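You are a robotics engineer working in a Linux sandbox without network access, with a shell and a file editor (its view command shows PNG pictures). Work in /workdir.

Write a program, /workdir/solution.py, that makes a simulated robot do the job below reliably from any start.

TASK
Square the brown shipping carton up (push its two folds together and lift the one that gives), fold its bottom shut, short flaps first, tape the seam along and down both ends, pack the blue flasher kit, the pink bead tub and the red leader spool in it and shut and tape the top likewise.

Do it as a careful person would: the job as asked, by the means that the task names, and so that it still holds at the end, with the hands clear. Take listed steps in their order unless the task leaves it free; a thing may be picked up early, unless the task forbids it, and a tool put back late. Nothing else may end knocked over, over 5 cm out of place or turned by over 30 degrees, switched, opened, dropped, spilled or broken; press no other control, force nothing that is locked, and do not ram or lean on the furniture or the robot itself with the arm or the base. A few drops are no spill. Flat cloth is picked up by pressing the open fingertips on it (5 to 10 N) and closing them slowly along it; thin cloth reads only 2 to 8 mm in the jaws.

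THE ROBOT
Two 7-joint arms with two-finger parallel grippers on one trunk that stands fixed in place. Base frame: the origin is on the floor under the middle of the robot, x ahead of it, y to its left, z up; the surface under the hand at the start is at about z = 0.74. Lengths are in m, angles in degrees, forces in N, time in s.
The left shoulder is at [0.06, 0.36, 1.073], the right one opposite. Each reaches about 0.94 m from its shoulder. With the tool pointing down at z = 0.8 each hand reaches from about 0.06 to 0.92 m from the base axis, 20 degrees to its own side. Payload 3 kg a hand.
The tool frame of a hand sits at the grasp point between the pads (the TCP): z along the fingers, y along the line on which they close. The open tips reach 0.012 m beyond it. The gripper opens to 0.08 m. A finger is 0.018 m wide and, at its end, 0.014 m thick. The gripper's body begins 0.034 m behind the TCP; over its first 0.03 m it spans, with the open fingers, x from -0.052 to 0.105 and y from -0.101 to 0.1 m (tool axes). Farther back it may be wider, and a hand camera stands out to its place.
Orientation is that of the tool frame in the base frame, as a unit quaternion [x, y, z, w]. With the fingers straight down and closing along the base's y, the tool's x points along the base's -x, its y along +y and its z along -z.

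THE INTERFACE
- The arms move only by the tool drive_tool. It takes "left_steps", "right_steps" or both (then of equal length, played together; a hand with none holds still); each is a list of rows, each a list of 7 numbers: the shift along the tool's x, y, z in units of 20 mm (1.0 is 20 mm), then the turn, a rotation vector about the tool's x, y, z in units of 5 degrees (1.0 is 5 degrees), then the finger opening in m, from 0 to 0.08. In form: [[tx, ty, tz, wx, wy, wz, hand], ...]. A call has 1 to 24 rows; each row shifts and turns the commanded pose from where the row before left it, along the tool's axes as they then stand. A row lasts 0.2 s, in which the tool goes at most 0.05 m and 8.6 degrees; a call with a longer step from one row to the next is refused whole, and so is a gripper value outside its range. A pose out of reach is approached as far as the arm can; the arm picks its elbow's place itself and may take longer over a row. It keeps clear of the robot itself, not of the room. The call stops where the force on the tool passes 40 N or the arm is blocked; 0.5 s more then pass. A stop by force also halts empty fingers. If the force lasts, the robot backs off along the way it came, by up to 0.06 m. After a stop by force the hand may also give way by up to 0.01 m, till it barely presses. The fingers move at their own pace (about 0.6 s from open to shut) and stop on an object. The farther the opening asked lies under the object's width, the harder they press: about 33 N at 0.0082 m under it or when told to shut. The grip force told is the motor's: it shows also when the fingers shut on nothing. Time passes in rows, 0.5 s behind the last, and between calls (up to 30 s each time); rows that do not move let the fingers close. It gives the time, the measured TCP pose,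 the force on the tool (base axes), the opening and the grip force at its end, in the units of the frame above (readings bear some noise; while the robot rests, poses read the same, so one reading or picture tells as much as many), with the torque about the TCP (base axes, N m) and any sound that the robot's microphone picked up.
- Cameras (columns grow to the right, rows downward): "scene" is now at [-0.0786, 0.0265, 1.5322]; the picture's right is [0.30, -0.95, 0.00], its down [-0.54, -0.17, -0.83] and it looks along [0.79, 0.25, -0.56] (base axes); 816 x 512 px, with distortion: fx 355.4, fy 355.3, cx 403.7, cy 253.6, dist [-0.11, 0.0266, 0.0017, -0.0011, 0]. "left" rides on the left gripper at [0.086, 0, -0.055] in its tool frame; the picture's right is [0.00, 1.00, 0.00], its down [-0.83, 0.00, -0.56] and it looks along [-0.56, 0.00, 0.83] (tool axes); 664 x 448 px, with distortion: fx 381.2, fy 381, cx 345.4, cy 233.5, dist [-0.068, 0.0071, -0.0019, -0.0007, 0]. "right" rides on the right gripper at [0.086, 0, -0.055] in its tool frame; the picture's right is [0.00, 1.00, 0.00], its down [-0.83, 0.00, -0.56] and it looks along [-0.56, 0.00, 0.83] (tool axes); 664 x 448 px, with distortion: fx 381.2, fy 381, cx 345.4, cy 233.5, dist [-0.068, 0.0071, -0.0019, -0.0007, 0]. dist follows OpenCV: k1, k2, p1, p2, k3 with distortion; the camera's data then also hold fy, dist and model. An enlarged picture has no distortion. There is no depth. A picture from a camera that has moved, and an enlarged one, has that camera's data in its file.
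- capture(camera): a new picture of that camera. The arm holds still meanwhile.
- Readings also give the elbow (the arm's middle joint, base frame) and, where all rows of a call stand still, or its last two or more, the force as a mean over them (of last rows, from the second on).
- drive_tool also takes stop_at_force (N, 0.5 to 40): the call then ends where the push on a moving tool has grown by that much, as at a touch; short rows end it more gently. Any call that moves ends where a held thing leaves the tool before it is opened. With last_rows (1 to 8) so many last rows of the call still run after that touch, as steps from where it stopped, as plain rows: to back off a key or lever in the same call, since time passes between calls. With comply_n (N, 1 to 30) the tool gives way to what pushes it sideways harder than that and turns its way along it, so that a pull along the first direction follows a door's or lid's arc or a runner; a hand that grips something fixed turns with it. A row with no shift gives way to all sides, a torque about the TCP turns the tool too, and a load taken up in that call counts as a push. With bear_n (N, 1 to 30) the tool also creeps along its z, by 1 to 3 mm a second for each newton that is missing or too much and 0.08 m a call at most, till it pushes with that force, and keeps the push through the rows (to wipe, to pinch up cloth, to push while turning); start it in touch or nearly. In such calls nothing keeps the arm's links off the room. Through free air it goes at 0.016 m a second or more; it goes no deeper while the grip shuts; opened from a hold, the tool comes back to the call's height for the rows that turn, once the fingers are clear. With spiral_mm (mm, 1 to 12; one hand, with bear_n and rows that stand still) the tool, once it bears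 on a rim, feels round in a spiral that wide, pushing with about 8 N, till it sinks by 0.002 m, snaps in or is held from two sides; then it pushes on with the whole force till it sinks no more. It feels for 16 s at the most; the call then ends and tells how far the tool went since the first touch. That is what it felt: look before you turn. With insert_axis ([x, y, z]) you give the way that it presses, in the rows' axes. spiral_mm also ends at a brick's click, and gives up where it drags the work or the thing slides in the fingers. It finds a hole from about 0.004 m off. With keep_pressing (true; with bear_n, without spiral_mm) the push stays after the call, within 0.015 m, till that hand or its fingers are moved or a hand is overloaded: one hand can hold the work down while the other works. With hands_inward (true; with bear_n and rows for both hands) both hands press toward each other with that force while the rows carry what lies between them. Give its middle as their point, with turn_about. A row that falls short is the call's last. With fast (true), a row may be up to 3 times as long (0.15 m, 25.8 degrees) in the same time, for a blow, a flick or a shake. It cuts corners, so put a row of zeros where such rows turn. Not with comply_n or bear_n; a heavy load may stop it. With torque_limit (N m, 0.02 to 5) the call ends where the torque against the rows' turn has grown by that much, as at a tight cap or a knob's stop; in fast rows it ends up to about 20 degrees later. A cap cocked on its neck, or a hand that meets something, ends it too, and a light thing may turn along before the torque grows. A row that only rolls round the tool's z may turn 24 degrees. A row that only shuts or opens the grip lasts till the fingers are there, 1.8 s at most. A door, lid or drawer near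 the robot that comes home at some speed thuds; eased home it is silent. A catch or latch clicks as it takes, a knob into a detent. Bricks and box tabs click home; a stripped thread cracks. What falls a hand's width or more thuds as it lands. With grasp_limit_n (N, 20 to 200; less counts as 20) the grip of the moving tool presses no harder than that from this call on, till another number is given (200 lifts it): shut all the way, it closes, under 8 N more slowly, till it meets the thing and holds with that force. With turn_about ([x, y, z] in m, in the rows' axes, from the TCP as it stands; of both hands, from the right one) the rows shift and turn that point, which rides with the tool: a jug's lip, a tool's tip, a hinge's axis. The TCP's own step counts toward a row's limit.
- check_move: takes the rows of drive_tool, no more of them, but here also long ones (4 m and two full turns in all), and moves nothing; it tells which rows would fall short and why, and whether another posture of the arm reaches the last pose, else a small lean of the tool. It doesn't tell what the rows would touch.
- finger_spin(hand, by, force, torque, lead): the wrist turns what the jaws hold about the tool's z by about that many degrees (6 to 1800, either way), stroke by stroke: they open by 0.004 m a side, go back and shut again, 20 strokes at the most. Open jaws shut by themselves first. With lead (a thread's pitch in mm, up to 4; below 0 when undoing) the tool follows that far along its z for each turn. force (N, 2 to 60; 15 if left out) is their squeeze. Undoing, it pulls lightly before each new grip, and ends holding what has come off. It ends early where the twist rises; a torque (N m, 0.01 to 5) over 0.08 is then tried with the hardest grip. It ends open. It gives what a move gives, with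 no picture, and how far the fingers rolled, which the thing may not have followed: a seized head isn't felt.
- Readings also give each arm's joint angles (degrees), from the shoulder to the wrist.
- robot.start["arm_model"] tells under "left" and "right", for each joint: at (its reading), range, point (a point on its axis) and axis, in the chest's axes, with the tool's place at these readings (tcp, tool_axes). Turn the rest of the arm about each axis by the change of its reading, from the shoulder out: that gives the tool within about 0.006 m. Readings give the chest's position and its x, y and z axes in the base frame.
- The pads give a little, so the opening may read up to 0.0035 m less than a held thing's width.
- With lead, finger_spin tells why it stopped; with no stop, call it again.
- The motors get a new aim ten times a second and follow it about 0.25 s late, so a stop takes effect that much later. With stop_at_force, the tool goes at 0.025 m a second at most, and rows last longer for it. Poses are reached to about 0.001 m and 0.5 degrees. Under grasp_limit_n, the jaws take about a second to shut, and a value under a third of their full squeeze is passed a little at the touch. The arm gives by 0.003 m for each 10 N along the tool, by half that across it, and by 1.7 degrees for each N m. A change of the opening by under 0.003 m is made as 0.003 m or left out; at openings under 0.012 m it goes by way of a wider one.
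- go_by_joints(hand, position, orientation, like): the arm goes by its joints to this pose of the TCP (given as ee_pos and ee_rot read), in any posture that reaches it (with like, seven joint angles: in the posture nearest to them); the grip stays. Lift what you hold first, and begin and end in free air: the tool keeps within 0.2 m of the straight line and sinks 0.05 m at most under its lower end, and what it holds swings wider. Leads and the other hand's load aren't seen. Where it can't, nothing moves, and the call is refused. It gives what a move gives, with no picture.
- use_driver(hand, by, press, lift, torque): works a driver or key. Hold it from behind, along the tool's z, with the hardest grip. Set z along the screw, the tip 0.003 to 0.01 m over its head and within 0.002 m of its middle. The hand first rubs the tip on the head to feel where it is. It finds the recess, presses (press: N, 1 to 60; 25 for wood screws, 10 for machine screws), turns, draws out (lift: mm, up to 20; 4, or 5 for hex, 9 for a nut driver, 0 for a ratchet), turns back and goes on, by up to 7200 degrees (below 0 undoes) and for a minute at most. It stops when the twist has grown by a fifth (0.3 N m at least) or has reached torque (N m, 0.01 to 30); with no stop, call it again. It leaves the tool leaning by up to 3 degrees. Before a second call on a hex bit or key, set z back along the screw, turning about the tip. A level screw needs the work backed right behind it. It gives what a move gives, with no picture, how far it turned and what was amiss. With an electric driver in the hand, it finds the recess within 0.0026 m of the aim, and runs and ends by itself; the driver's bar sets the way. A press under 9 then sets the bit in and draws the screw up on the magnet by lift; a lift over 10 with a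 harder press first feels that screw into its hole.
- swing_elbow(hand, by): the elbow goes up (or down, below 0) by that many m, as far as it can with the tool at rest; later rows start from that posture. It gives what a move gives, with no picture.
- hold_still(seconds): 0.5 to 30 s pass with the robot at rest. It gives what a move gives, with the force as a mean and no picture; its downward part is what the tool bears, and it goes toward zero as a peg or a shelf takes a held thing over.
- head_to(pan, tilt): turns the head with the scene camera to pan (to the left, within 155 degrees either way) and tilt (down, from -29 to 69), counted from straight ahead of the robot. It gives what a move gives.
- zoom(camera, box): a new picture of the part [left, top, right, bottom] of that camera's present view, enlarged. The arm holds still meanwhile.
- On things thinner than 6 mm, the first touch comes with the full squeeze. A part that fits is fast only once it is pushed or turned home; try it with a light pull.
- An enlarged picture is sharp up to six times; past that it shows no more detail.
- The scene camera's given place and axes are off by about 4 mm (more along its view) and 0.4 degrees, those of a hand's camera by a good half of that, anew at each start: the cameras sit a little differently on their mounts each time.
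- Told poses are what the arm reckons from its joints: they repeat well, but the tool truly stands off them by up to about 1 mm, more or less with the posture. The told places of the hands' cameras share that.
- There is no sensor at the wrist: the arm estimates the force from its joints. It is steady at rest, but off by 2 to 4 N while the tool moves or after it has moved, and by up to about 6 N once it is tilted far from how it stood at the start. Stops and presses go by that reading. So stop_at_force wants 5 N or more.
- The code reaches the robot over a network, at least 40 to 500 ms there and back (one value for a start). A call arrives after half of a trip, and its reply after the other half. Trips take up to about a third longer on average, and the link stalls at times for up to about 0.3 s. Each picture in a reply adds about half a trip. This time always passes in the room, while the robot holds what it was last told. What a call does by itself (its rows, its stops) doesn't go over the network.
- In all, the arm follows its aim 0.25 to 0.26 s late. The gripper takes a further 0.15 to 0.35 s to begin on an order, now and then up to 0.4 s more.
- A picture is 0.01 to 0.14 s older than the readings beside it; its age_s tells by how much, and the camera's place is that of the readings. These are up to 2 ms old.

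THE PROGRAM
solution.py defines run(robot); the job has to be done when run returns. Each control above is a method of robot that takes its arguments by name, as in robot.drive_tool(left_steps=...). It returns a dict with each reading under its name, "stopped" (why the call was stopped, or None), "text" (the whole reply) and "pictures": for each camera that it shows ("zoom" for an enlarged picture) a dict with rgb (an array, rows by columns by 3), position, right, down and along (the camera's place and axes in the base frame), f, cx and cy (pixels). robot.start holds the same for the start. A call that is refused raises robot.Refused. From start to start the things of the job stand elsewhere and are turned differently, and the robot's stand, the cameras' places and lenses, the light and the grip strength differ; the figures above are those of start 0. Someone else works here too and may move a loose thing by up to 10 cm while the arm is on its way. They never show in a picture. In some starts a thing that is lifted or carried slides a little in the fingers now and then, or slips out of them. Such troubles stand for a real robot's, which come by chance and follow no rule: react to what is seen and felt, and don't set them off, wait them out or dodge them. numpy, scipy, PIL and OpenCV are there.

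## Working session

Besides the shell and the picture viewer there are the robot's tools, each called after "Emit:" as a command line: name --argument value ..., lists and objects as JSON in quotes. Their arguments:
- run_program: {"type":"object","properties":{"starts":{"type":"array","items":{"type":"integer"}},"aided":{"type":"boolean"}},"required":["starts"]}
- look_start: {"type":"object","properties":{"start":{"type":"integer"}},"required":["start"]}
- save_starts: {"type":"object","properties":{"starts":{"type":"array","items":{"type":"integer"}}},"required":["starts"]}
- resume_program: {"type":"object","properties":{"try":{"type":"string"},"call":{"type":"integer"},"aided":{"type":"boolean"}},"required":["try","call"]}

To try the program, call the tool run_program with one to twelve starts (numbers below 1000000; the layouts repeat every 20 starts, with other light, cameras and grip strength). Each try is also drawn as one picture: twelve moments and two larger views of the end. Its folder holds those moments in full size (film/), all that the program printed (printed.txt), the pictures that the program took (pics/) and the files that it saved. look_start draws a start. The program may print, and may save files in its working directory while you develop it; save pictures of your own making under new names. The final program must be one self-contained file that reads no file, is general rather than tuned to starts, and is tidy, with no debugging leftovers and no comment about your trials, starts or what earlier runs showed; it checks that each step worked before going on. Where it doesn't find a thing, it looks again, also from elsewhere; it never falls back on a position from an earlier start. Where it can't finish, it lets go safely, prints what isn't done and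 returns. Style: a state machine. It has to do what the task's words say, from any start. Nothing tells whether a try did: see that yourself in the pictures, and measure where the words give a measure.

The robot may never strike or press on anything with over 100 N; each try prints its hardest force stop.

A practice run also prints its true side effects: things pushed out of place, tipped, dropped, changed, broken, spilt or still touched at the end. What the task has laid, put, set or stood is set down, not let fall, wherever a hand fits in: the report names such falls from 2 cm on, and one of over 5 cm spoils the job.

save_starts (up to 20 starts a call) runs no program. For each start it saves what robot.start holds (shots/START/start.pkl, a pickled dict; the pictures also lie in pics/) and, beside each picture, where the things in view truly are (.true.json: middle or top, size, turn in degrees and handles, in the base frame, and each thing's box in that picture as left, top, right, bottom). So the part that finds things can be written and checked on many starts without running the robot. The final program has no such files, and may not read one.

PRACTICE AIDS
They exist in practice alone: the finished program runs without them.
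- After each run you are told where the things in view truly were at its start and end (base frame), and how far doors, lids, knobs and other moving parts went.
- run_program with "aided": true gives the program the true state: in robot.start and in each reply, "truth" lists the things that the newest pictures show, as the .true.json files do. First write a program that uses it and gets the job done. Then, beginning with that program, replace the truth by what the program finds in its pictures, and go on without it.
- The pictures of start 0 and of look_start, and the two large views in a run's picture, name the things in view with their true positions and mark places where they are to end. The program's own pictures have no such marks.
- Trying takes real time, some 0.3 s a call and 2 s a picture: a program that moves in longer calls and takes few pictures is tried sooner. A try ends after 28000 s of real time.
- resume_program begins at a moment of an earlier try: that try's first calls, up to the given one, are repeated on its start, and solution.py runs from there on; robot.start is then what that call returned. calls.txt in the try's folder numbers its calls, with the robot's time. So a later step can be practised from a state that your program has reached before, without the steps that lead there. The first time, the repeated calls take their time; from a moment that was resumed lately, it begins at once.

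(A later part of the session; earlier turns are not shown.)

View /workdir/pics/ov0.jpg

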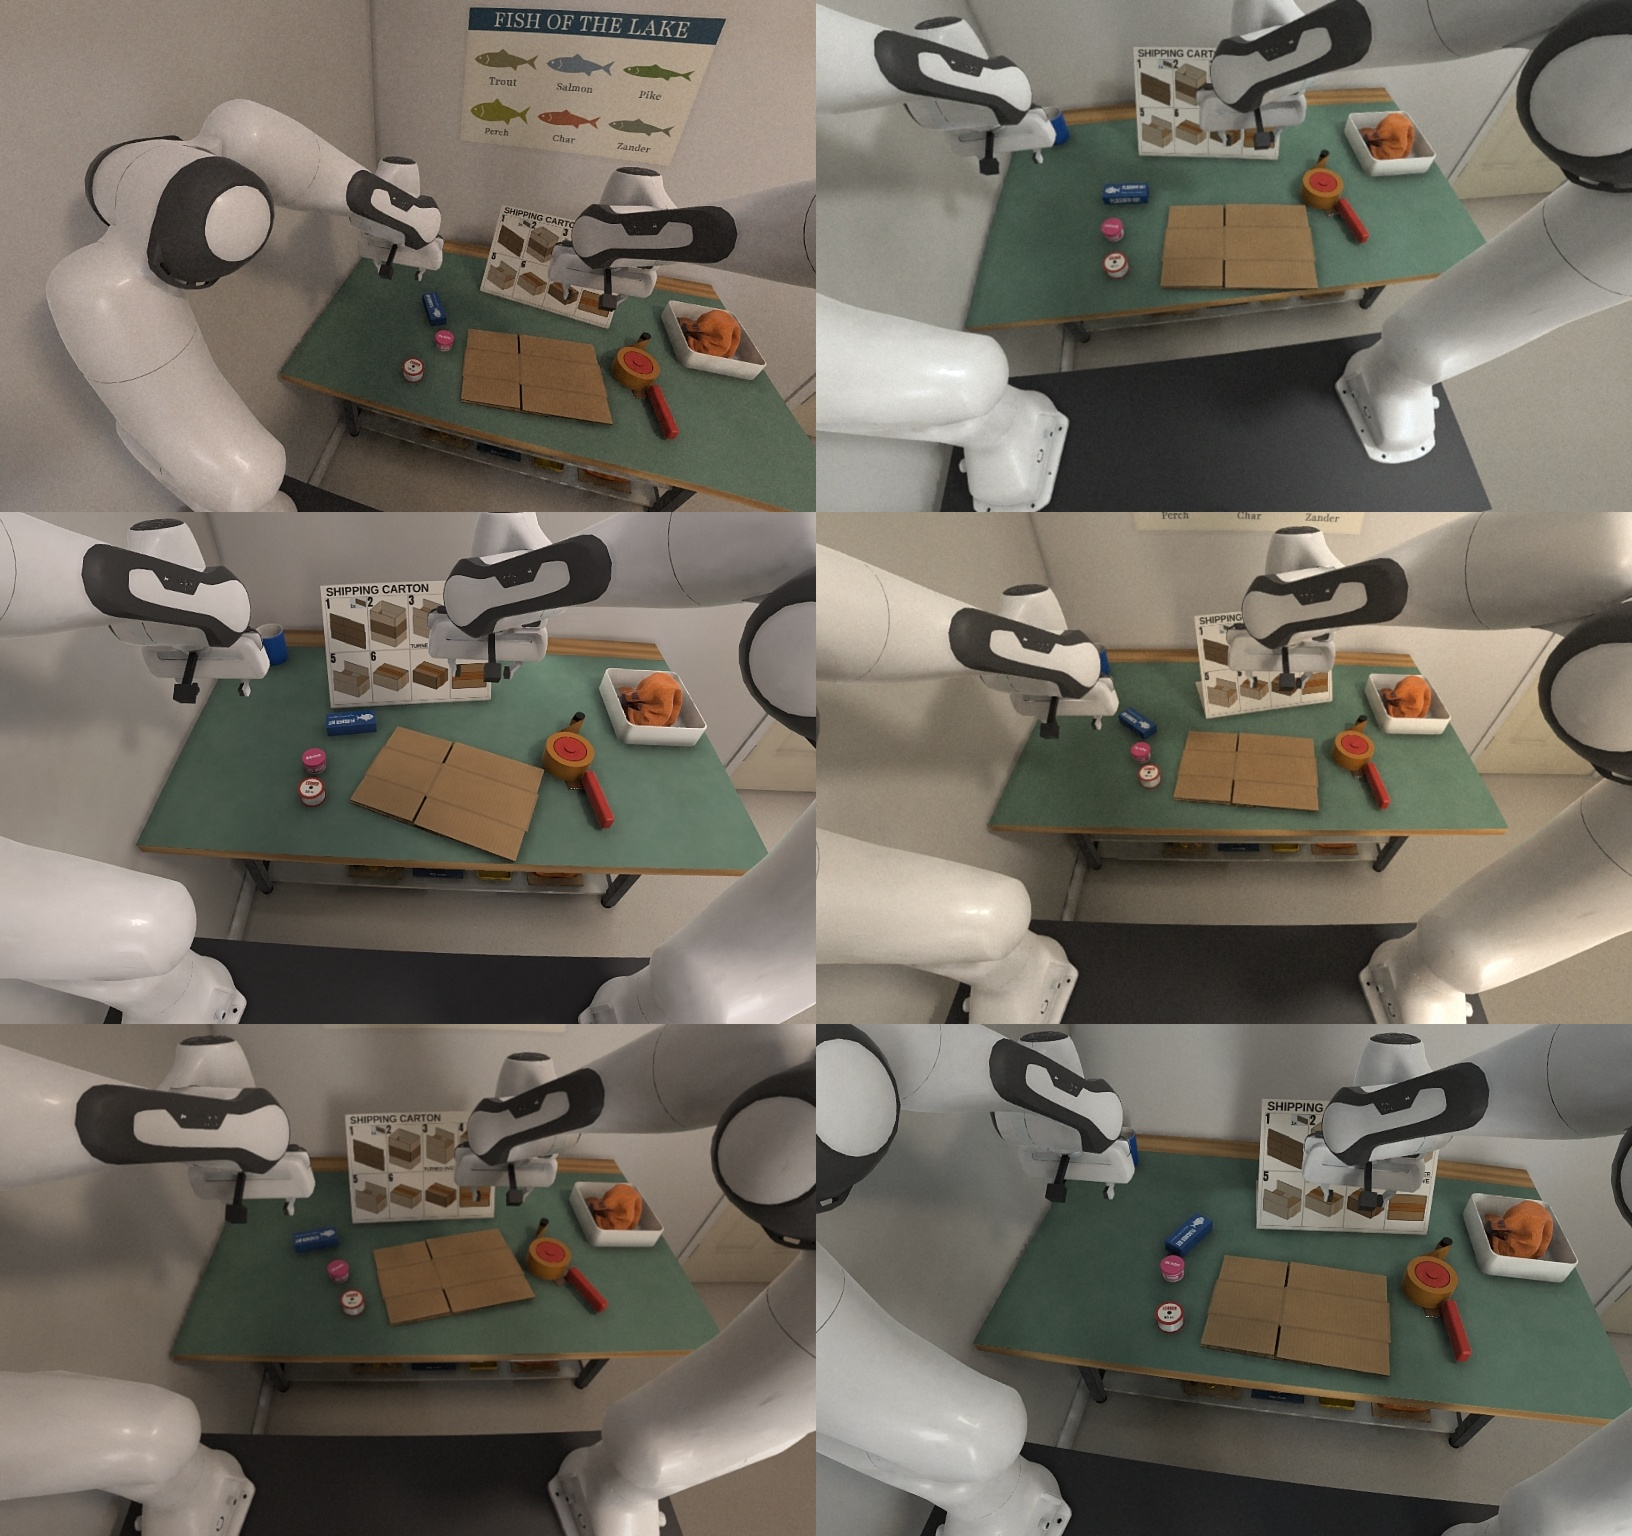

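View /workdir/pics/ov6.jpg

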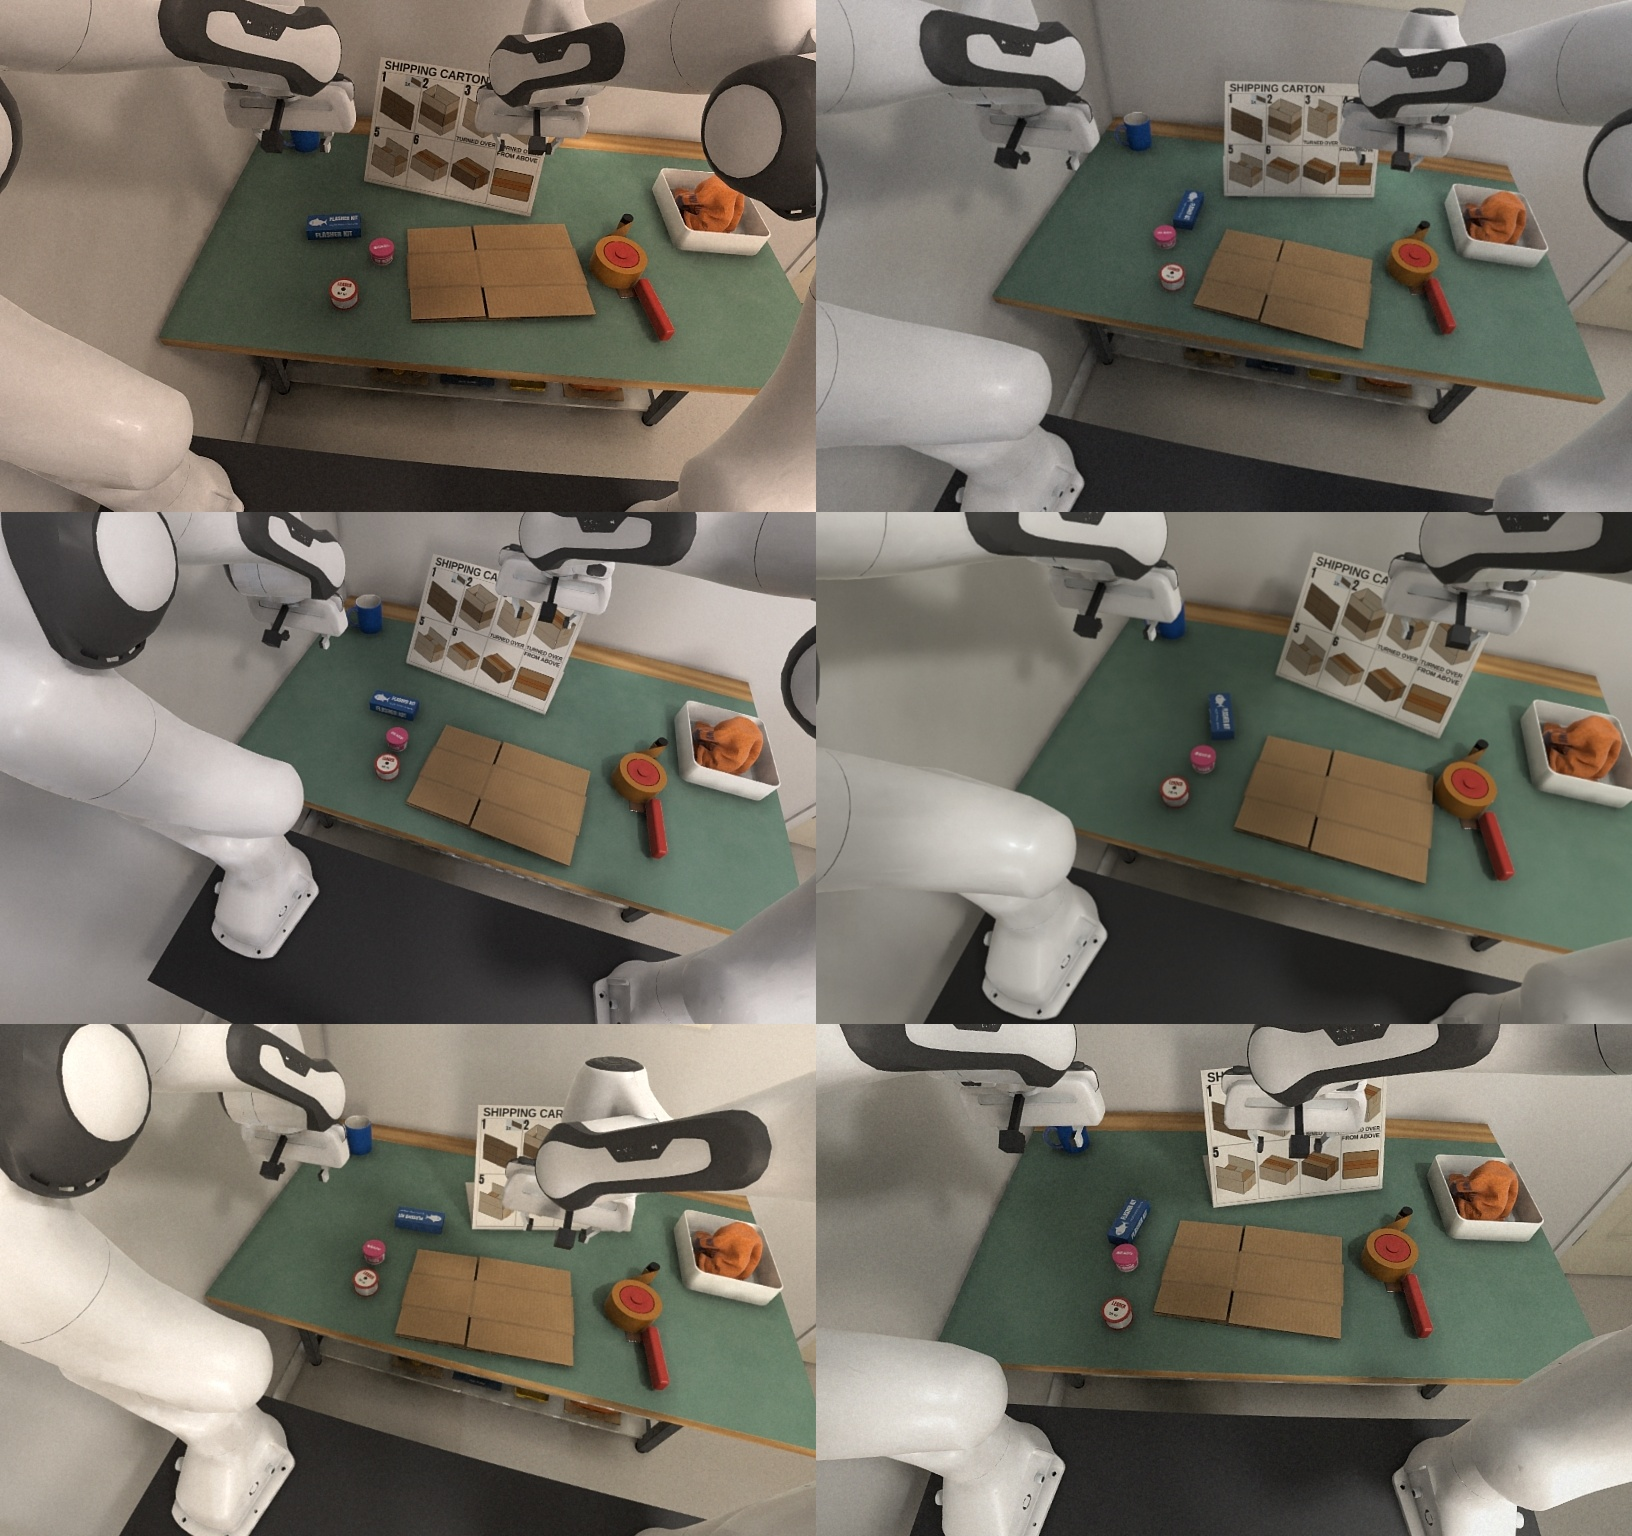

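```bash
cd /workdir; python3 -c "import mujoco; print(mujoco.__version__)"; mkdir -p dev; cat > dev/base.py <<'E'
import math
import numpy as np
import cv2
from scipy.spatial.transform import Rotation as Rot, Slerp

X, Y, Z = np.eye(3)


def unit(v):
    v = np.asarray(v, float)
    return v / np.linalg.norm(v)


def rot(axis, deg):
    return Rot.from_rotvec(unit(axis) * math.radians(deg)).as_matrix()


def tool(z, y):
    z = unit(z)
    y = unit(np.asarray(y, float) - np.dot(y, z) * z)
    return np.column_stack([np.cross(y, z), y, z])


class Rig:
    def __init__(self, robot):
        self.robot = robot
        self.last = robot.start
        self.cmd = {}
        self.width = {}
        for h in ("left", "right"):
            self.cmd[h] = self.pose(h)
            self.width[h] = float(self.last[h + "_gripper_width"])

    def pose(self, h):
        return np.array(self.last[h + "_ee_pos"], float), Rot.from_quat(self.last[h + "_ee_rot"]).as_matrix()

    def call(self, name, **kw):
        r = getattr(self.robot, name)(**kw)
        if "left_ee_pos" in r:
            self.last = r
        return r

    def go(self, left=None, right=None, step=0.03, turn=7.0, **kw):
        goals = {h: g for h, g in (("left", left), ("right", right)) if g is not None}
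        n = 1
        st = {}
        for h, g in goals.items():
            p0, R0 = self.pose(h)
            p1 = p0 if g[0] is None else np.asarray(g[0], float)
            R1 = R0 if g[1] is None else g[1]
            w = self.width[h] if len(g) < 3 else g[2]
            rv = Rot.from_matrix(R0.T @ R1).as_rotvec()
            n = max(n, math.ceil(np.linalg.norm(p1 - p0) / step), math.ceil(np.degrees(np.linalg.norm(rv)) / turn))
            st[h] = (p0, R0, p1, rv, w)
            self.width[h] = w
        rows = {}
        for h, (p0, R0, p1, rv, w) in st.items():
            rows[h] = []
            for i in range(n):
                R = R0 @ Rot.from_rotvec(rv * i / n).as_matrix()
                rows[h].append([*(R.T @ (p1 - p0) / n / 0.02), *(np.degrees(rv) / n / 5), w])
        for k in range(0, n, 24):
            r = self.call("drive_tool", **{h + "_steps": [[float(a) for a in q] for q in v[k:k + 24]] for h, v in rows.items()}, **kw)
            if r["stopped"]:
                print("stopped", r["stopped"])
                break
        return r
E
cat > dev/e1.py <<'E'

def run(robot):
    g = Rig(robot)
    print([a for a in dir(robot) if not a.startswith('_')])
    D = tool(-Z, Y)
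    r = g.go(left=([0.45, 0.40, 1.15], D), right=([0.45, -0.42, 1.1], D))
    print(r['text']); print(r.keys(), r['pictures'].keys())
    r = g.call('head_to', pan=-8, tilt=42)
    print(r['text']); print(r.keys(), r['pictures'].keys())
    r = g.call('capture', camera='scene')
    print(r['text']); print(r.keys(), r['pictures'].keys())
    r = g.call('zoom', camera='scene', box=[320, 140, 520, 280])
    print(r['text']); print(r.keys(), {k:v for k,v in r['pictures']['zoom'].items() if k!='rgb'})
    F = tool(-Z, -Y)
    r = g.go(right=([0.62, -0.40, 0.95], D))
    g.call('capture', camera='right')
    r = g.go(right=([0.55, -0.41, 0.87], D))
    g.call('capture', camera='right')
    r = g.go(right=([0.68, -0.41, 0.87], D))
    g.call('capture', camera='right')
    r = g.go(right=([0.62, -0.40, 0.90], rot(Z,80)@D))
    g.call('capture', camera='right')
    r = g.go(right=([0.62, -0.40, 0.90], rot(Z,-80)@D))
    g.call('capture', camera='right')
    r = g.go(right=([0.68, -0.16, 0.98], rot(Y,-35)@D))
    g.call('capture', camera='right')
    print(r['text'])
E
cat dev/base.py dev/e1.py > solution.py
```

```text
3.10.0
```

Emit:
run_program --starts '[0]' --aided true

```text
start 0: the program ran to its end; ended at 28 s after 16 calls; force stops 0; side effects: none; picture: runs/002_start0/film.png
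truly, at the start (base frame, m): brown shipping carton middle [0.587, -0.047, 0.742], turned -85.0 degrees; blue flasher kit middle [0.748, 0.19, 0.755], turned 27.0 degrees; brown shipping carton inside top [0.543, -0.051, 0.818], turned -85.0 degrees; pink bead tub middle [0.622, 0.13, 0.757], turned -90.0 degrees; red leader spool middle [0.499, 0.186, 0.756], turned -101.0 degrees; brown shipping carton back wall middle [0.6, -0.196, 0.751], turned to 178.0 degrees (shut 90.0, open 0.0); brown shipping carton back bottom flap middle [0.512, -0.204, 0.751], turned to 0.0 degrees (shut 90.0, open 0.0); brown shipping carton back top flap middle [0.689, -0.189, 0.751], turned to 0.0 degrees (shut 90.0, open 0.0); brown shipping carton front bottom flap middle [0.499, -0.055, 0.742], turned to 0.0 degrees (shut 90.0, open 0.0); brown shipping carton left wall middle [0.584, -0.012, 0.748], turned to 2.0 degrees (shut 90.0, open 0.0); brown shipping carton left bottom flap middle [0.5, -0.019, 0.748], turned to 0.0 degrees (shut 90.0, open 0.0); brown shipping carton front top flap middle [0.676, -0.039, 0.742], turned to 0.0 degrees (shut 90.0, open 0.0); brown shipping carton left top flap middle [0.669, -0.005, 0.748], turned to 0.0 degrees (shut 90.0, open 0.0); red tape gun middle [0.625, -0.404, 0.769], turned 8.0 degrees; carton leaflet middle [0.955, -0.16, 0.873], turned -99.0 degrees
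truly, at the end (base frame, m): brown shipping carton middle [0.587, -0.047, 0.742], turned -85.0 degrees; blue flasher kit middle [0.748, 0.19, 0.755], turned 27.0 degrees; brown shipping carton inside top [0.543, -0.051, 0.818], turned -85.0 degrees; pink bead tub middle [0.622, 0.13, 0.757], turned -90.0 degrees; red leader spool middle [0.499, 0.186, 0.756], turned -101.0 degrees; brown shipping carton back top flap middle [0.689, -0.189, 0.751], turned to 0.0 degrees (shut 90.0, open 0.0); brown shipping carton back wall middle [0.6, -0.196, 0.751], turned to 178.0 degrees (shut 90.0, open 0.0); brown shipping carton front top flap middle [0.676, -0.039, 0.742], turned to 0.0 degrees (shut 90.0, open 0.0); brown shipping carton left top flap middle [0.669, -0.005, 0.748], turned to 0.0 degrees (shut 90.0, open 0.0); brown shipping carton back bottom flap middle [0.512, -0.204, 0.751], turned to 0.0 degrees (shut 90.0, open 0.0); brown shipping carton left wall middle [0.584, -0.012, 0.748], turned to 2.0 degrees (shut 90.0, open 0.0); carton leaflet middle [0.955, -0.16, 0.873], turned -99.0 degrees; brown shipping carton front bottom flap middle [0.499, -0.055, 0.742], turned to 0.0 degrees (shut 90.0, open 0.0); red tape gun middle [0.625, -0.404, 0.769], turned 8.0 degrees; brown shipping carton left bottom flap middle [0.5, -0.019, 0.748], turned to 0.0 degrees (shut 90.0, open 0.0)
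truly, parts that move: brown shipping carton back wall turns from 90 (shut) to 0 (open) degrees: 178 at the start, 178 to 178 on the way, 178 at the end; brown shipping carton back bottom flap turns from 90 (shut) to 0 (open) degrees: 0 at the start, 0 to 0 on the way, 0 at the end; brown shipping carton back top flap turns from 90 (shut) to 0 (open) degrees: 0 at the start, 0 to 0 on the way, 0 at the end; brown shipping carton front bottom flap turns from 90 (shut) to 0 (open) degrees: 0 at the start, 0 to 0 on the way, 0 at the end; brown shipping carton left wall turns from 90 (shut) to 0 (open) degrees: 2 at the start, 2 to 2 on the way, 2 at the end; brown shipping carton left bottom flap turns from 90 (shut) to 0 (open) degrees: 0 at the start, 0 to 0 on the way, 0 at the end; brown shipping carton front top flap turns from 90 (shut) to 0 (open) degrees: 0 at the start, 0 to 0 on the way, 0 at the end; brown shipping carton left top flap turns from 90 (shut) to 0 (open) degrees: 0 at the start, 0 to 0 on the way, 0 at the end
llow a turn about the tool's z of", 'chest position', 'chest axes', 'head pan, tilt', 'truth', 'pictures']) dict_keys([])
t: 4.5
left_ee_pos: [0.45, 0.3996, 1.1496]
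left_ee_rot: [0.0, 1.0, 0.0, 0.0]
left_force: [-0.1, 1.0, -1.4]
left_torque: [-0.01, 0.13, -0.03]
left_gripper_width: 0.08
left_grip_force: 0.0
left_joint angles: [-0.4, -30.3, -4.5, 136.9, -2.3, 73.4, -3.6]
left_elbow: [-0.029, 0.3658, 1.387]
right_ee_pos: [0.4504, -0.4195, 1.1006]
right_ee_rot: [-0.001, 1.0, 0.0, 0.0]
right_force: [-1.1, -0.3, -0.6]
right_torque: [0.04, 0.0, 0.01]
right_gripper_width: 0.08
right_grip_force: 0.1
right_joint angles: [3.1, -28.8, -10.6, 142.5, -5.6, 65.9, -4.0]
right_elbow: [-0.0198, -0.38, 1.3891]
chest position: [-0.0, -0.0, 1.0731]
chest axes: [[1.0, 0.0, 0.0], [0.0, 1.0, 0.0], [0.0, 0.0, 1.0]]
head pan, tilt: [-8.0, 42.0]
dict_keys(['stopped', 'text', 't', 'left_ee_pos', 'left_ee_rot', 'left_force', 'left_torque', 'left_gripper_width', 'left_grip_force', 'left_joint angles', 'left_elbow', 'right_ee_pos', 'right_ee_rot', 'right_force', 'right_torque', 'right_gripper_width', 'right_grip_force', 'right_joint angles', 'right_elbow', 'chest position', 'chest axes', 'head pan, tilt', 'truth', 'pictures']) dict_keys([])
taken
dict_keys(['stopped', 'text', 'taken', 'truth', 'pictures']) dict_keys(['scene'])
3.56 times; it has an f, cx and cy of its own
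dict_keys(['stopped', 'text', '3.56 times; it has an f, cx and cy of its own', 'truth', 'pictures']) {'position': array([-0.0803, -0.0118,  1.5206]), 'right': array([-0.1397, -0.9902,  0.    ]), 'down': array([-0.6622,  0.0934, -0.7435]), 'along': array([ 0.7362, -0.1039, -0.6688]), 'f': 1263.9, 'cx': 347.0, 'cy': 414.9, 'age_s': 0.08}
t: 27.0
left_ee_pos: [0.45, 0.3996, 1.1497]
left_ee_rot: [0.0, 1.0, 0.0, 0.0]
left_force: [0.7, 2.0, -1.1]
left_torque: [-0.06, 0.24, -0.05]
left_gripper_width: 0.08
left_grip_force: 0.0
left_joint angles: [-0.4, -30.3, -4.5, 136.9, -2.4, 73.4, -3.6]
left_elbow: [-0.029, 0.3658, 1.387]
right_ee_pos: [0.6796, -0.1608, 0.9806]
right_ee_rot: [0.0, 0.954, 0.003, 0.301]
right_force: [-2.4, 0.0, -0.6]
right_torque: [-0.02, -0.19, 0.14]
right_gripper_width: 0.08
right_grip_force: 0.1
right_joint angles: [29.5, 15.5, -14.7, 124.3, -37.7, 8.5, 52.3]
right_elbow: [0.211, -0.2991, 1.3562]
right joints allow a turn about the tool's z of: [140.0, -280.0]
chest position: [-0.0, -0.0001, 1.0731]
chest axes: [[1.0, 0.0001, 0.0], [-0.0001, 1.0, 0.0001], [0.0, -0.0001, 1.0]]
head pan, tilt: [-8.0, 42.0]
```

```bash
cd /workdir; ls -R runs/002_start0; cat runs/002_start0/calls.txt | cut -c1-200; head -30 runs/002_start0/printed.txt
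```

```text
runs/002_start0:
calls.txt
film
film.png
pics
printed.txt
solution.py

runs/002_start0/film:
00_0s.png
01_0s.png
02_5s.png
03_5s.png
04_10s.png
05_10s.png
06_17s.png
07_17s.png
08_23s.png
09_23s.png
10_28s.png
11_28s.png

runs/002_start0/pics:
000_left.json
000_left.png
000_right.json
000_right.png
000_scene.json
000_scene.png
003_scene.json
003_scene.png
004_zoom.json
004_zoom.png
006_right.json
006_right.png
009_right.json
009_right.png
011_right.json
011_right.png
014_right.json
014_right.png
017_right.json
017_right.png
019_right.json
019_right.png
1 2.8 s drive_tool
2 4.5 s head_to
3 4.9 s capture
4 5.5 s zoom
5 8.2 s drive_tool
6 8.6 s capture
7 10.5 s drive_tool
8 10.9 s capture
9 12.9 s drive_tool
10 13.3 s capture
11 16.8 s drive_tool
12 17.1 s capture
13 22.9 s drive_tool
14 23.4 s capture
15 27.0 s drive_tool
16 27.4 s capture
['Refused', 'start']
t: 2.8
left_ee_pos: [0.45, 0.4001, 1.1494]
left_ee_rot: [0.0, 1.0, -0.001, 0.001]
left_force: [0.4, 1.0, -1.1]
left_torque: [0.06, 0.14, 0.04]
left_gripper_width: 0.08
left_grip_force: 0.1
left_joint angles: [-0.5, -30.4, -4.5, 137.0, -2.3, 73.3, -3.7]
left_elbow: [-0.029, 0.3658, 1.387]
right_ee_pos: [0.4503, -0.42, 1.1005]
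right_ee_rot: [-0.002, 1.0, 0.001, 0.0]
right_force: [-0.1, -0.3, -0.9]
right_torque: [0.07, 0.17, 0.02]
right_gripper_width: 0.08
right_grip_force: 0.0
right_joint angles: [3.1, -28.8, -10.7, 142.6, -5.5, 65.9, -4.2]
right_elbow: [-0.0198, -0.38, 1.3891]
left joints allow a turn about the tool's z of: [260.0, -180.0]
right joints allow a turn about the tool's z of: [180.0, -250.0]
chest position: [0.0003, -0.0, 1.0731]
chest axes: [[1.0, 0.0, -0.0003], [0.0, 1.0, 0.0], [0.0003, 0.0, 1.0]]
head pan, tilt: [17.2, 34.3]
dict_keys(['stopped', 'text', 't', 'left_ee_pos', 'left_ee_rot', 'left_force', 'left_torque', 'left_gripper_width', 'left_grip_force', 'left_joint angles', 'left_elbow', 'right_ee_pos', 'right_ee_rot', 'right_force', 'right_torque', 'right_gripper_width', 'right_grip_force', 'right_joint angles', 'right_elbow', "left joints allow a turn about the tool's z of", "right joints allow a turn about the tool's z of", 'chest position', 'chest axes', 'head pan, tilt', 'truth', 'pictures']) dict_keys([])
t: 4.5
left_ee_pos: [0.45, 0.3996, 1.1496]
left_ee_rot: [0.0, 1.0, 0.0, 0.0]
left_force: [-0.1, 1.0, -1.4]
left_torque: [-0.01, 0.13, -0.03]
left_gripper_width: 0.08
```

View /workdir/runs/002_start0/film.png

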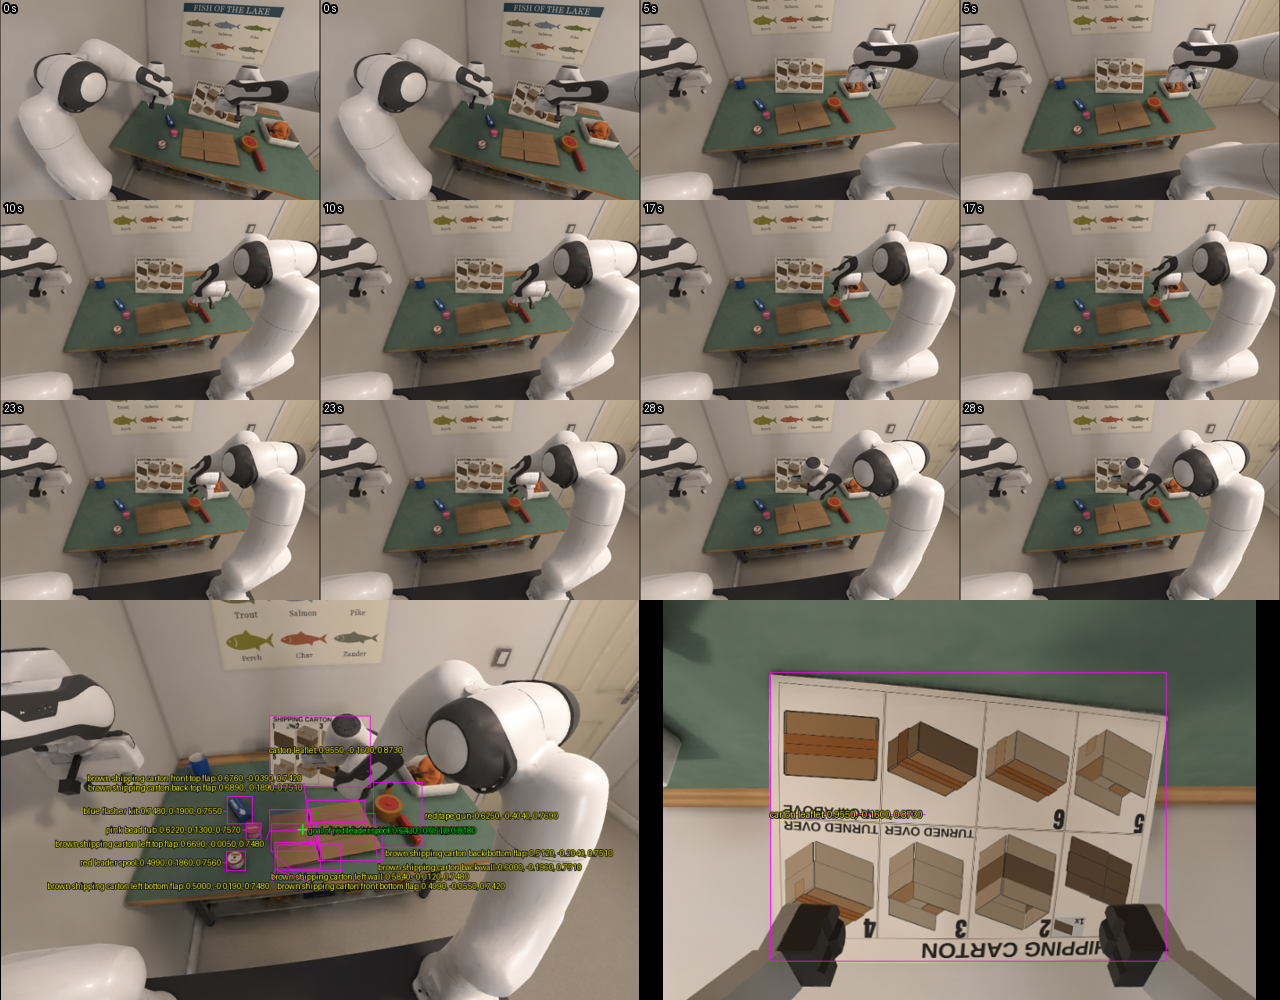

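```bash
cd /workdir; cat > dev/mont.py <<'E'
import sys,cv2,numpy as np
out=sys.argv[1]; cols=int(sys.argv[2]); fs=sys.argv[3:]
ims=[cv2.imread(f) for f in fs]
h=max(i.shape[0] for i in ims); w=max(i.shape[1] for i in ims)
t=[]
for f,i in zip(fs,ims):
    a=np.zeros((h,w,3),np.uint8); a[:i.shape[0],:i.shape[1]]=i
    cv2.putText(a,f.split('/')[-1],(5,15),0,0.5,(0,255,255),1); t.append(a)
while len(t)%cols: t.append(np.zeros((h,w,3),np.uint8))
cv2.imwrite(out,np.vstack([np.hstack(t[k:k+cols]) for k in range(0,len(t),cols)]))
E
cd runs/002_start0/pics; python3 /workdir/dev/mont.py /workdir/pics/m.jpg 2 006_right.png 009_right.png 011_right.png 014_right.png 017_right.png 019_right.png
```

```text
(no output)
```

View /workdir/pics/m.jpg

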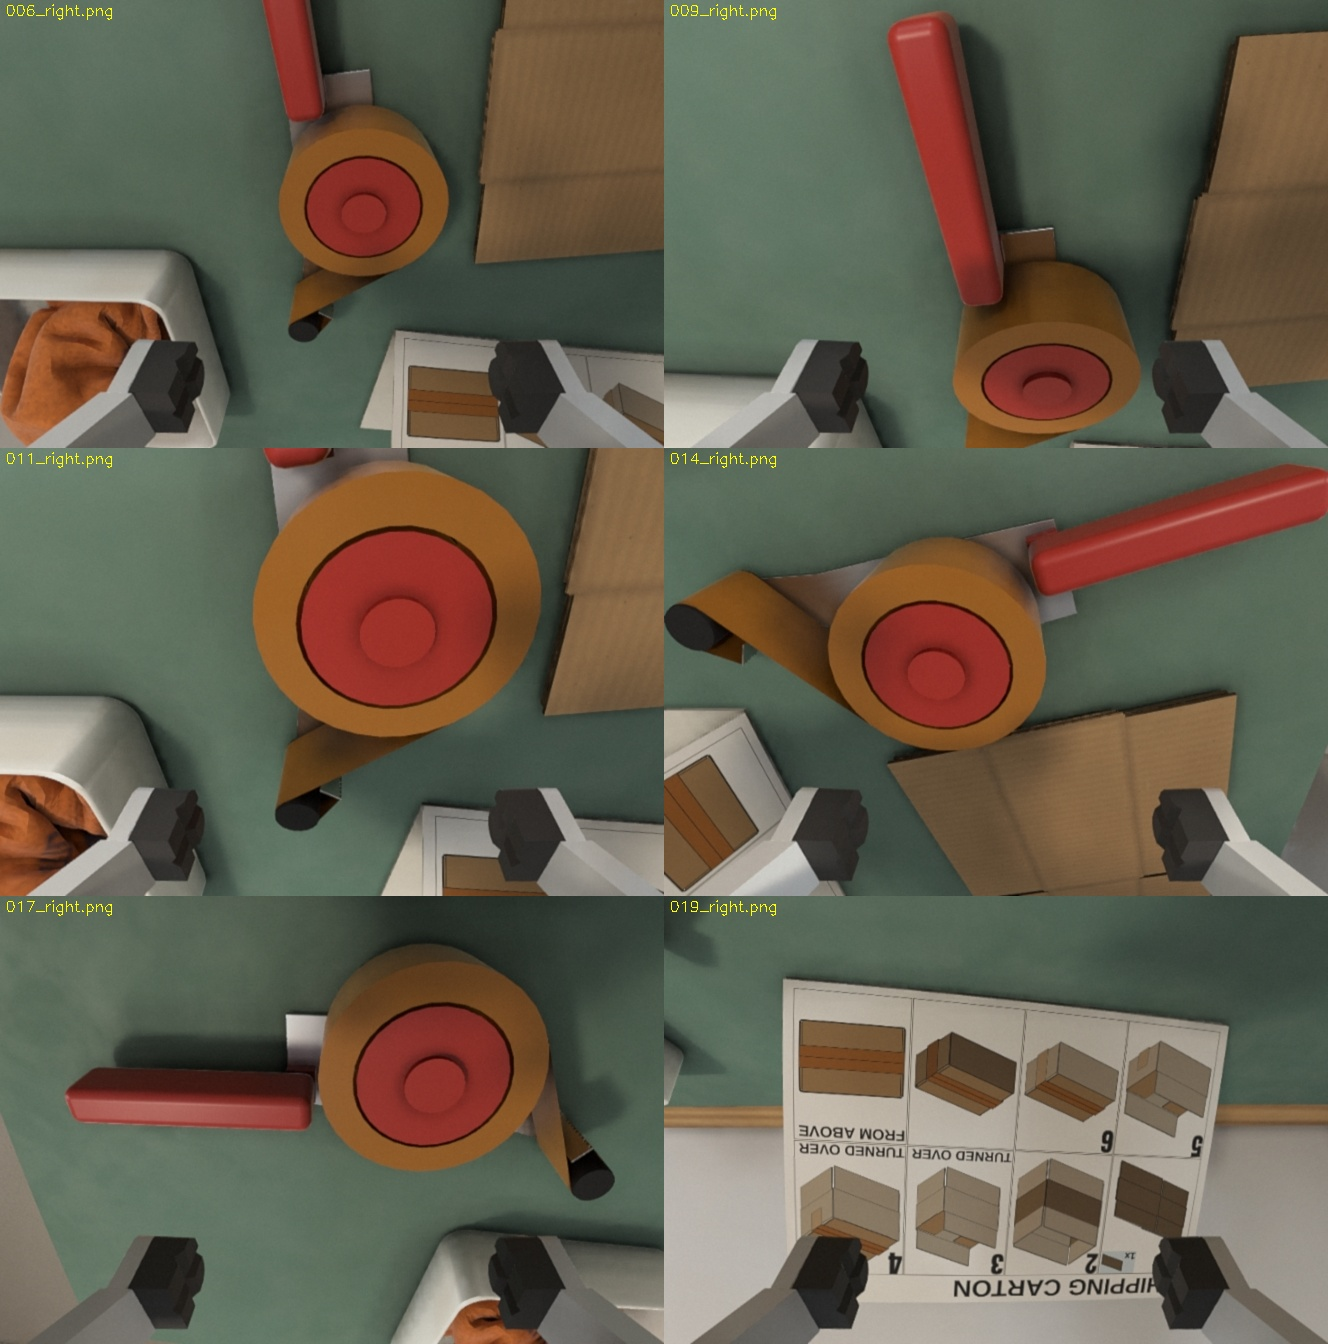

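View /workdir/runs/002_start0/pics/004_zoom.png

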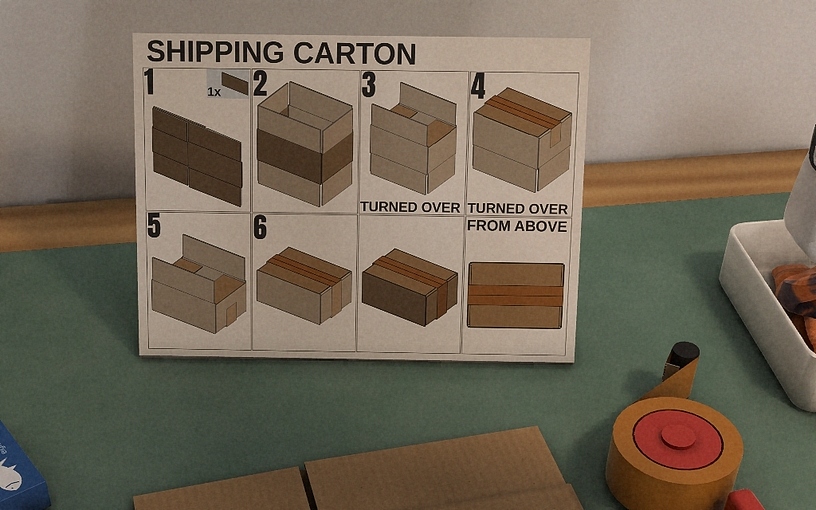

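```bash
cd /workdir; cat >> dev/base.py <<'E'


CAM_P = np.array([0.086, 0, -0.055])
CAM_A = np.array([-0.5633, 0, 0.8263])


def aim(target, along, right, dist):
    """Tool pose that puts the hand camera dist from target, looking along `along`."""
    a = unit(along)
    r = unit(np.asarray(right, float) - np.dot(right, a) * a)
    C = np.column_stack([r, np.cross(a, r), a])
    Ct = np.column_stack([Y, np.cross(CAM_A, Y), CAM_A])
    R = C @ Ct.T
    return np.asarray(target) - a * dist - R @ CAM_P, R


def save(name, r, cam):
    cv2.imwrite(name + ".png", r["pictures"][cam]["rgb"][:, :, ::-1])
E
cat > dev/e1.py <<'E'

def run(robot):
    g = Rig(robot)
    D = tool(-Z, Y)
    r = g.go(left=([0.45, 0.40, 1.15], D), right=([0.45, -0.42, 1.1], D))
    r = g.call('head_to', pan=-8, tilt=42)
    nose = np.array([0.765, -0.425, 0.77])
    def z(k=4):
        w,h=664/k/2,448/k/2
        r=g.call('zoom', camera='right', box=[345-w,233-h,345+w,233+h])
        return r
    g.go(right=aim([0.63,-0.41,0.77], -Z, X, 0.36)); r=z(1.6)
    for t in r['truth']: print(t)
    g.go(right=aim(nose, -Z, X, 0.25)); z()
    g.go(right=aim(nose, [0,-0.7,-1], X, 0.25)); z()
    g.go(right=aim(nose, [0.2,-1,-0.7], X, 0.28)); z()
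    g.go(right=([0.6,-0.3,1.05], D))
    g.go(right=aim([0.6,-0.306,0.745], [0.5,0.3,-0.6], [-0.3,1,0], 0.28)); z(2)
    g.go(right=aim([0.47,-0.12,0.745], [0.9,0,-0.5], Y, 0.28)); z(1)
    g.go(right=([0.5,-0.3,1.05], D))
    g.go(right=aim([0.59,-0.12,0.745], -Z, Y, 0.36)); z(1)
E
cat dev/base.py dev/e1.py > solution.py
```

```text
(no output)
```

Emit:
run_program --starts '[0]' --aided true

```text
start 0: the program crashed; ended at 30 s after 15 calls; force stops 0; side effects: none; picture: runs/003_start0/film.png
truly, at the start (base frame, m): brown shipping carton middle [0.587, -0.047, 0.742], turned -85.0 degrees; blue flasher kit middle [0.748, 0.19, 0.755], turned 27.0 degrees; brown shipping carton inside top [0.543, -0.051, 0.818], turned -85.0 degrees; pink bead tub middle [0.622, 0.13, 0.757], turned -90.0 degrees; red leader spool middle [0.499, 0.186, 0.756], turned -101.0 degrees; brown shipping carton back wall middle [0.6, -0.196, 0.751], turned to 178.0 degrees (shut 90.0, open 0.0); brown shipping carton back bottom flap middle [0.512, -0.204, 0.751], turned to 0.0 degrees (shut 90.0, open 0.0); brown shipping carton back top flap middle [0.689, -0.189, 0.751], turned to 0.0 degrees (shut 90.0, open 0.0); brown shipping carton front bottom flap middle [0.499, -0.055, 0.742], turned to 0.0 degrees (shut 90.0, open 0.0); brown shipping carton left wall middle [0.584, -0.012, 0.748], turned to 2.0 degrees (shut 90.0, open 0.0); brown shipping carton left bottom flap middle [0.5, -0.019, 0.748], turned to 0.0 degrees (shut 90.0, open 0.0); brown shipping carton front top flap middle [0.676, -0.039, 0.742], turned to 0.0 degrees (shut 90.0, open 0.0); brown shipping carton left top flap middle [0.669, -0.005, 0.748], turned to 0.0 degrees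 (shut 90.0, open 0.0); red tape gun middle [0.625, -0.404, 0.769], turned 8.0 degrees; carton leaflet middle [0.955, -0.16, 0.873], turned -99.0 degrees
truly, at the end (base frame, m): brown shipping carton middle [0.587, -0.047, 0.742], turned -85.0 degrees; blue flasher kit middle [0.748, 0.19, 0.755], turned 27.0 degrees; brown shipping carton inside top [0.543, -0.051, 0.818], turned -85.0 degrees; pink bead tub middle [0.622, 0.13, 0.757], turned -90.0 degrees; red leader spool middle [0.499, 0.186, 0.756], turned -101.0 degrees; brown shipping carton front bottom flap middle [0.499, -0.055, 0.742], turned to 0.0 degrees (shut 90.0, open 0.0); brown shipping carton left bottom flap middle [0.5, -0.019, 0.748], turned to 0.0 degrees (shut 90.0, open 0.0); brown shipping carton back bottom flap middle [0.512, -0.204, 0.751], turned to 0.0 degrees (shut 90.0, open 0.0); brown shipping carton right bottom flap middle [0.519, -0.239, 0.744], turned to -0.0 degrees (shut 90.0, open 0.0); brown shipping carton left wall middle [0.584, -0.012, 0.748], turned to 2.0 degrees (shut 90.0, open 0.0); brown shipping carton back wall middle [0.6, -0.196, 0.751], turned to 178.0 degrees (shut 90.0, open 0.0); brown shipping carton right wall middle [0.603, -0.232, 0.744], turned to 2.0 degrees (shut 90.0, open 0.0); brown shipping carton front top flap middle [0.676, -0.039, 0.742], turned to 0.0 degrees (shut 90.0, open 0.0); brown shipping carton left top flap middle [0.669, -0.005, 0.748], turned to 0.0 degrees (shut 90.0, open 0.0); brown shipping carton back top flap middle [0.689, -0.189, 0.751], turned to 0.0 degrees (shut 90.0, open 0.0); brown shipping carton right top flap middle [0.688, -0.224, 0.744], turned to -0.0 degrees (shut 90.0, open 0.0)
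truly, parts that move: brown shipping carton back wall turns from 90 (shut) to 0 (open) degrees: 178 at the start, 178 to 178 on the way, 178 at the end; brown shipping carton back bottom flap turns from 90 (shut) to 0 (open) degrees: 0 at the start, 0 to 0 on the way, 0 at the end; brown shipping carton back top flap turns from 90 (shut) to 0 (open) degrees: 0 at the start, 0 to 0 on the way, 0 at the end; brown shipping carton front bottom flap turns from 90 (shut) to 0 (open) degrees: 0 at the start, 0 to 0 on the way, 0 at the end; brown shipping carton left wall turns from 90 (shut) to 0 (open) degrees: 2 at the start, 2 to 2 on the way, 2 at the end; brown shipping carton left bottom flap turns from 90 (shut) to 0 (open) degrees: 0 at the start, 0 to 0 on the way, 0 at the end; brown shipping carton front top flap turns from 90 (shut) to 0 (open) degrees: 0 at the start, 0 to 0 on the way, 0 at the end; brown shipping carton left top flap turns from 90 (shut) to 0 (open) degrees: 0 at the start, 0 to 0 on the way, 0 at the end
0, 0.0]}
{'name': 'brown shipping carton right top flap', 'centre': [0.688, -0.224, 0.744], 'handles': [[0.718, -0.222, 0.744]], 'moves': 'turns', 'axis': [0.09, -1.0, 0.03], 'pivot': [0.65, -0.227, 0.744], 'now': -0.0, 'shut_open': [90.0, 0.0]}
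{'name': 'brown shipping carton right bottom flap', 'centre': [0.519, -0.239, 0.744], 'handles': [[0.487, -0.217, 0.744]], 'moves': 'turns', 'axis': [-0.09, 1.0, -0.03], 'pivot': [0.557, -0.235, 0.744], 'now': -0.0, 'shut_open': [90.0, 0.0]}
{'name': 'orange club t-shirt', 'centre': [0.839, -0.636, 0.779], 'corners': [[0.742, -0.674, 0.758], [0.913, -0.712, 0.753], [0.939, -0.595, 0.746], [0.787, -0.548, 0.754]], 'top_z': 0.86, 'own_corners': [[0.743, -0.651, 0.746], [0.832, -0.669, 0.746], [0.912, -0.699, 0.745], [0.803, -0.554, 0.745]], 'lies_open': 0.21, 'neck': [0.938, -0.599, 0.755]}
{'name': 'brown shipping carton back wall', 'centre': [0.6, -0.196, 0.751], 'moves': 'turns', 'axis': [-1.0, -0.09, 0.0], 'pivot': [0.61, -0.306, 0.749], 'now': 178.0, 'shut_open': [90.0, 0.0]}
{'name': 'brown shipping carton back top flap', 'centre': [0.689, -0.189, 0.751], 'handles': [[0.718, -0.186, 0.751]], 'moves': 'turns', 'axis': [-0.09, 1.0, 0.0], 'pivot': [0.651, -0.192, 0.751], 'now': 0.0, 'shut_open': [90.0, 0.0]}
{'name': 'brown shipping carton back bottom flap', 'centre': [0.512, -0.204, 0.751], 'handles': [[0.485, -0.242, 0.751]], 'moves': 'turns', 'axis': [0.09, -1.0, 0.0], 'pivot': [0.55, -0.201, 0.751], 'now': 0.0, 'shut_open': [90.0, 0.0]}
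{'name': 'shirt basket', 'centre': [0.84, -0.64, 0.772], 'size': [0.205, 0.225, 0.065], 'yaw': -90.0, 'tilt': 0, 'foot_top_z': [0.74, 0.805]}
Traceback (most recent call last):
  File "solution.py", line 104, in run
    g.go(right=aim([0.47,-0.12,0.745], [0.9,0,-0.5], Y, 0.28)); z(1)
                                                                ~^^^
  File "solution.py", line 95, in z
    r=g.call('zoom', camera='right', box=[345-w,233-h,345+w,233+h])
  File "solution.py", line 38, in call
    r = getattr(self.robot, name)(**kw)
Refused: 677.0 is not a number from 0 to 664
```

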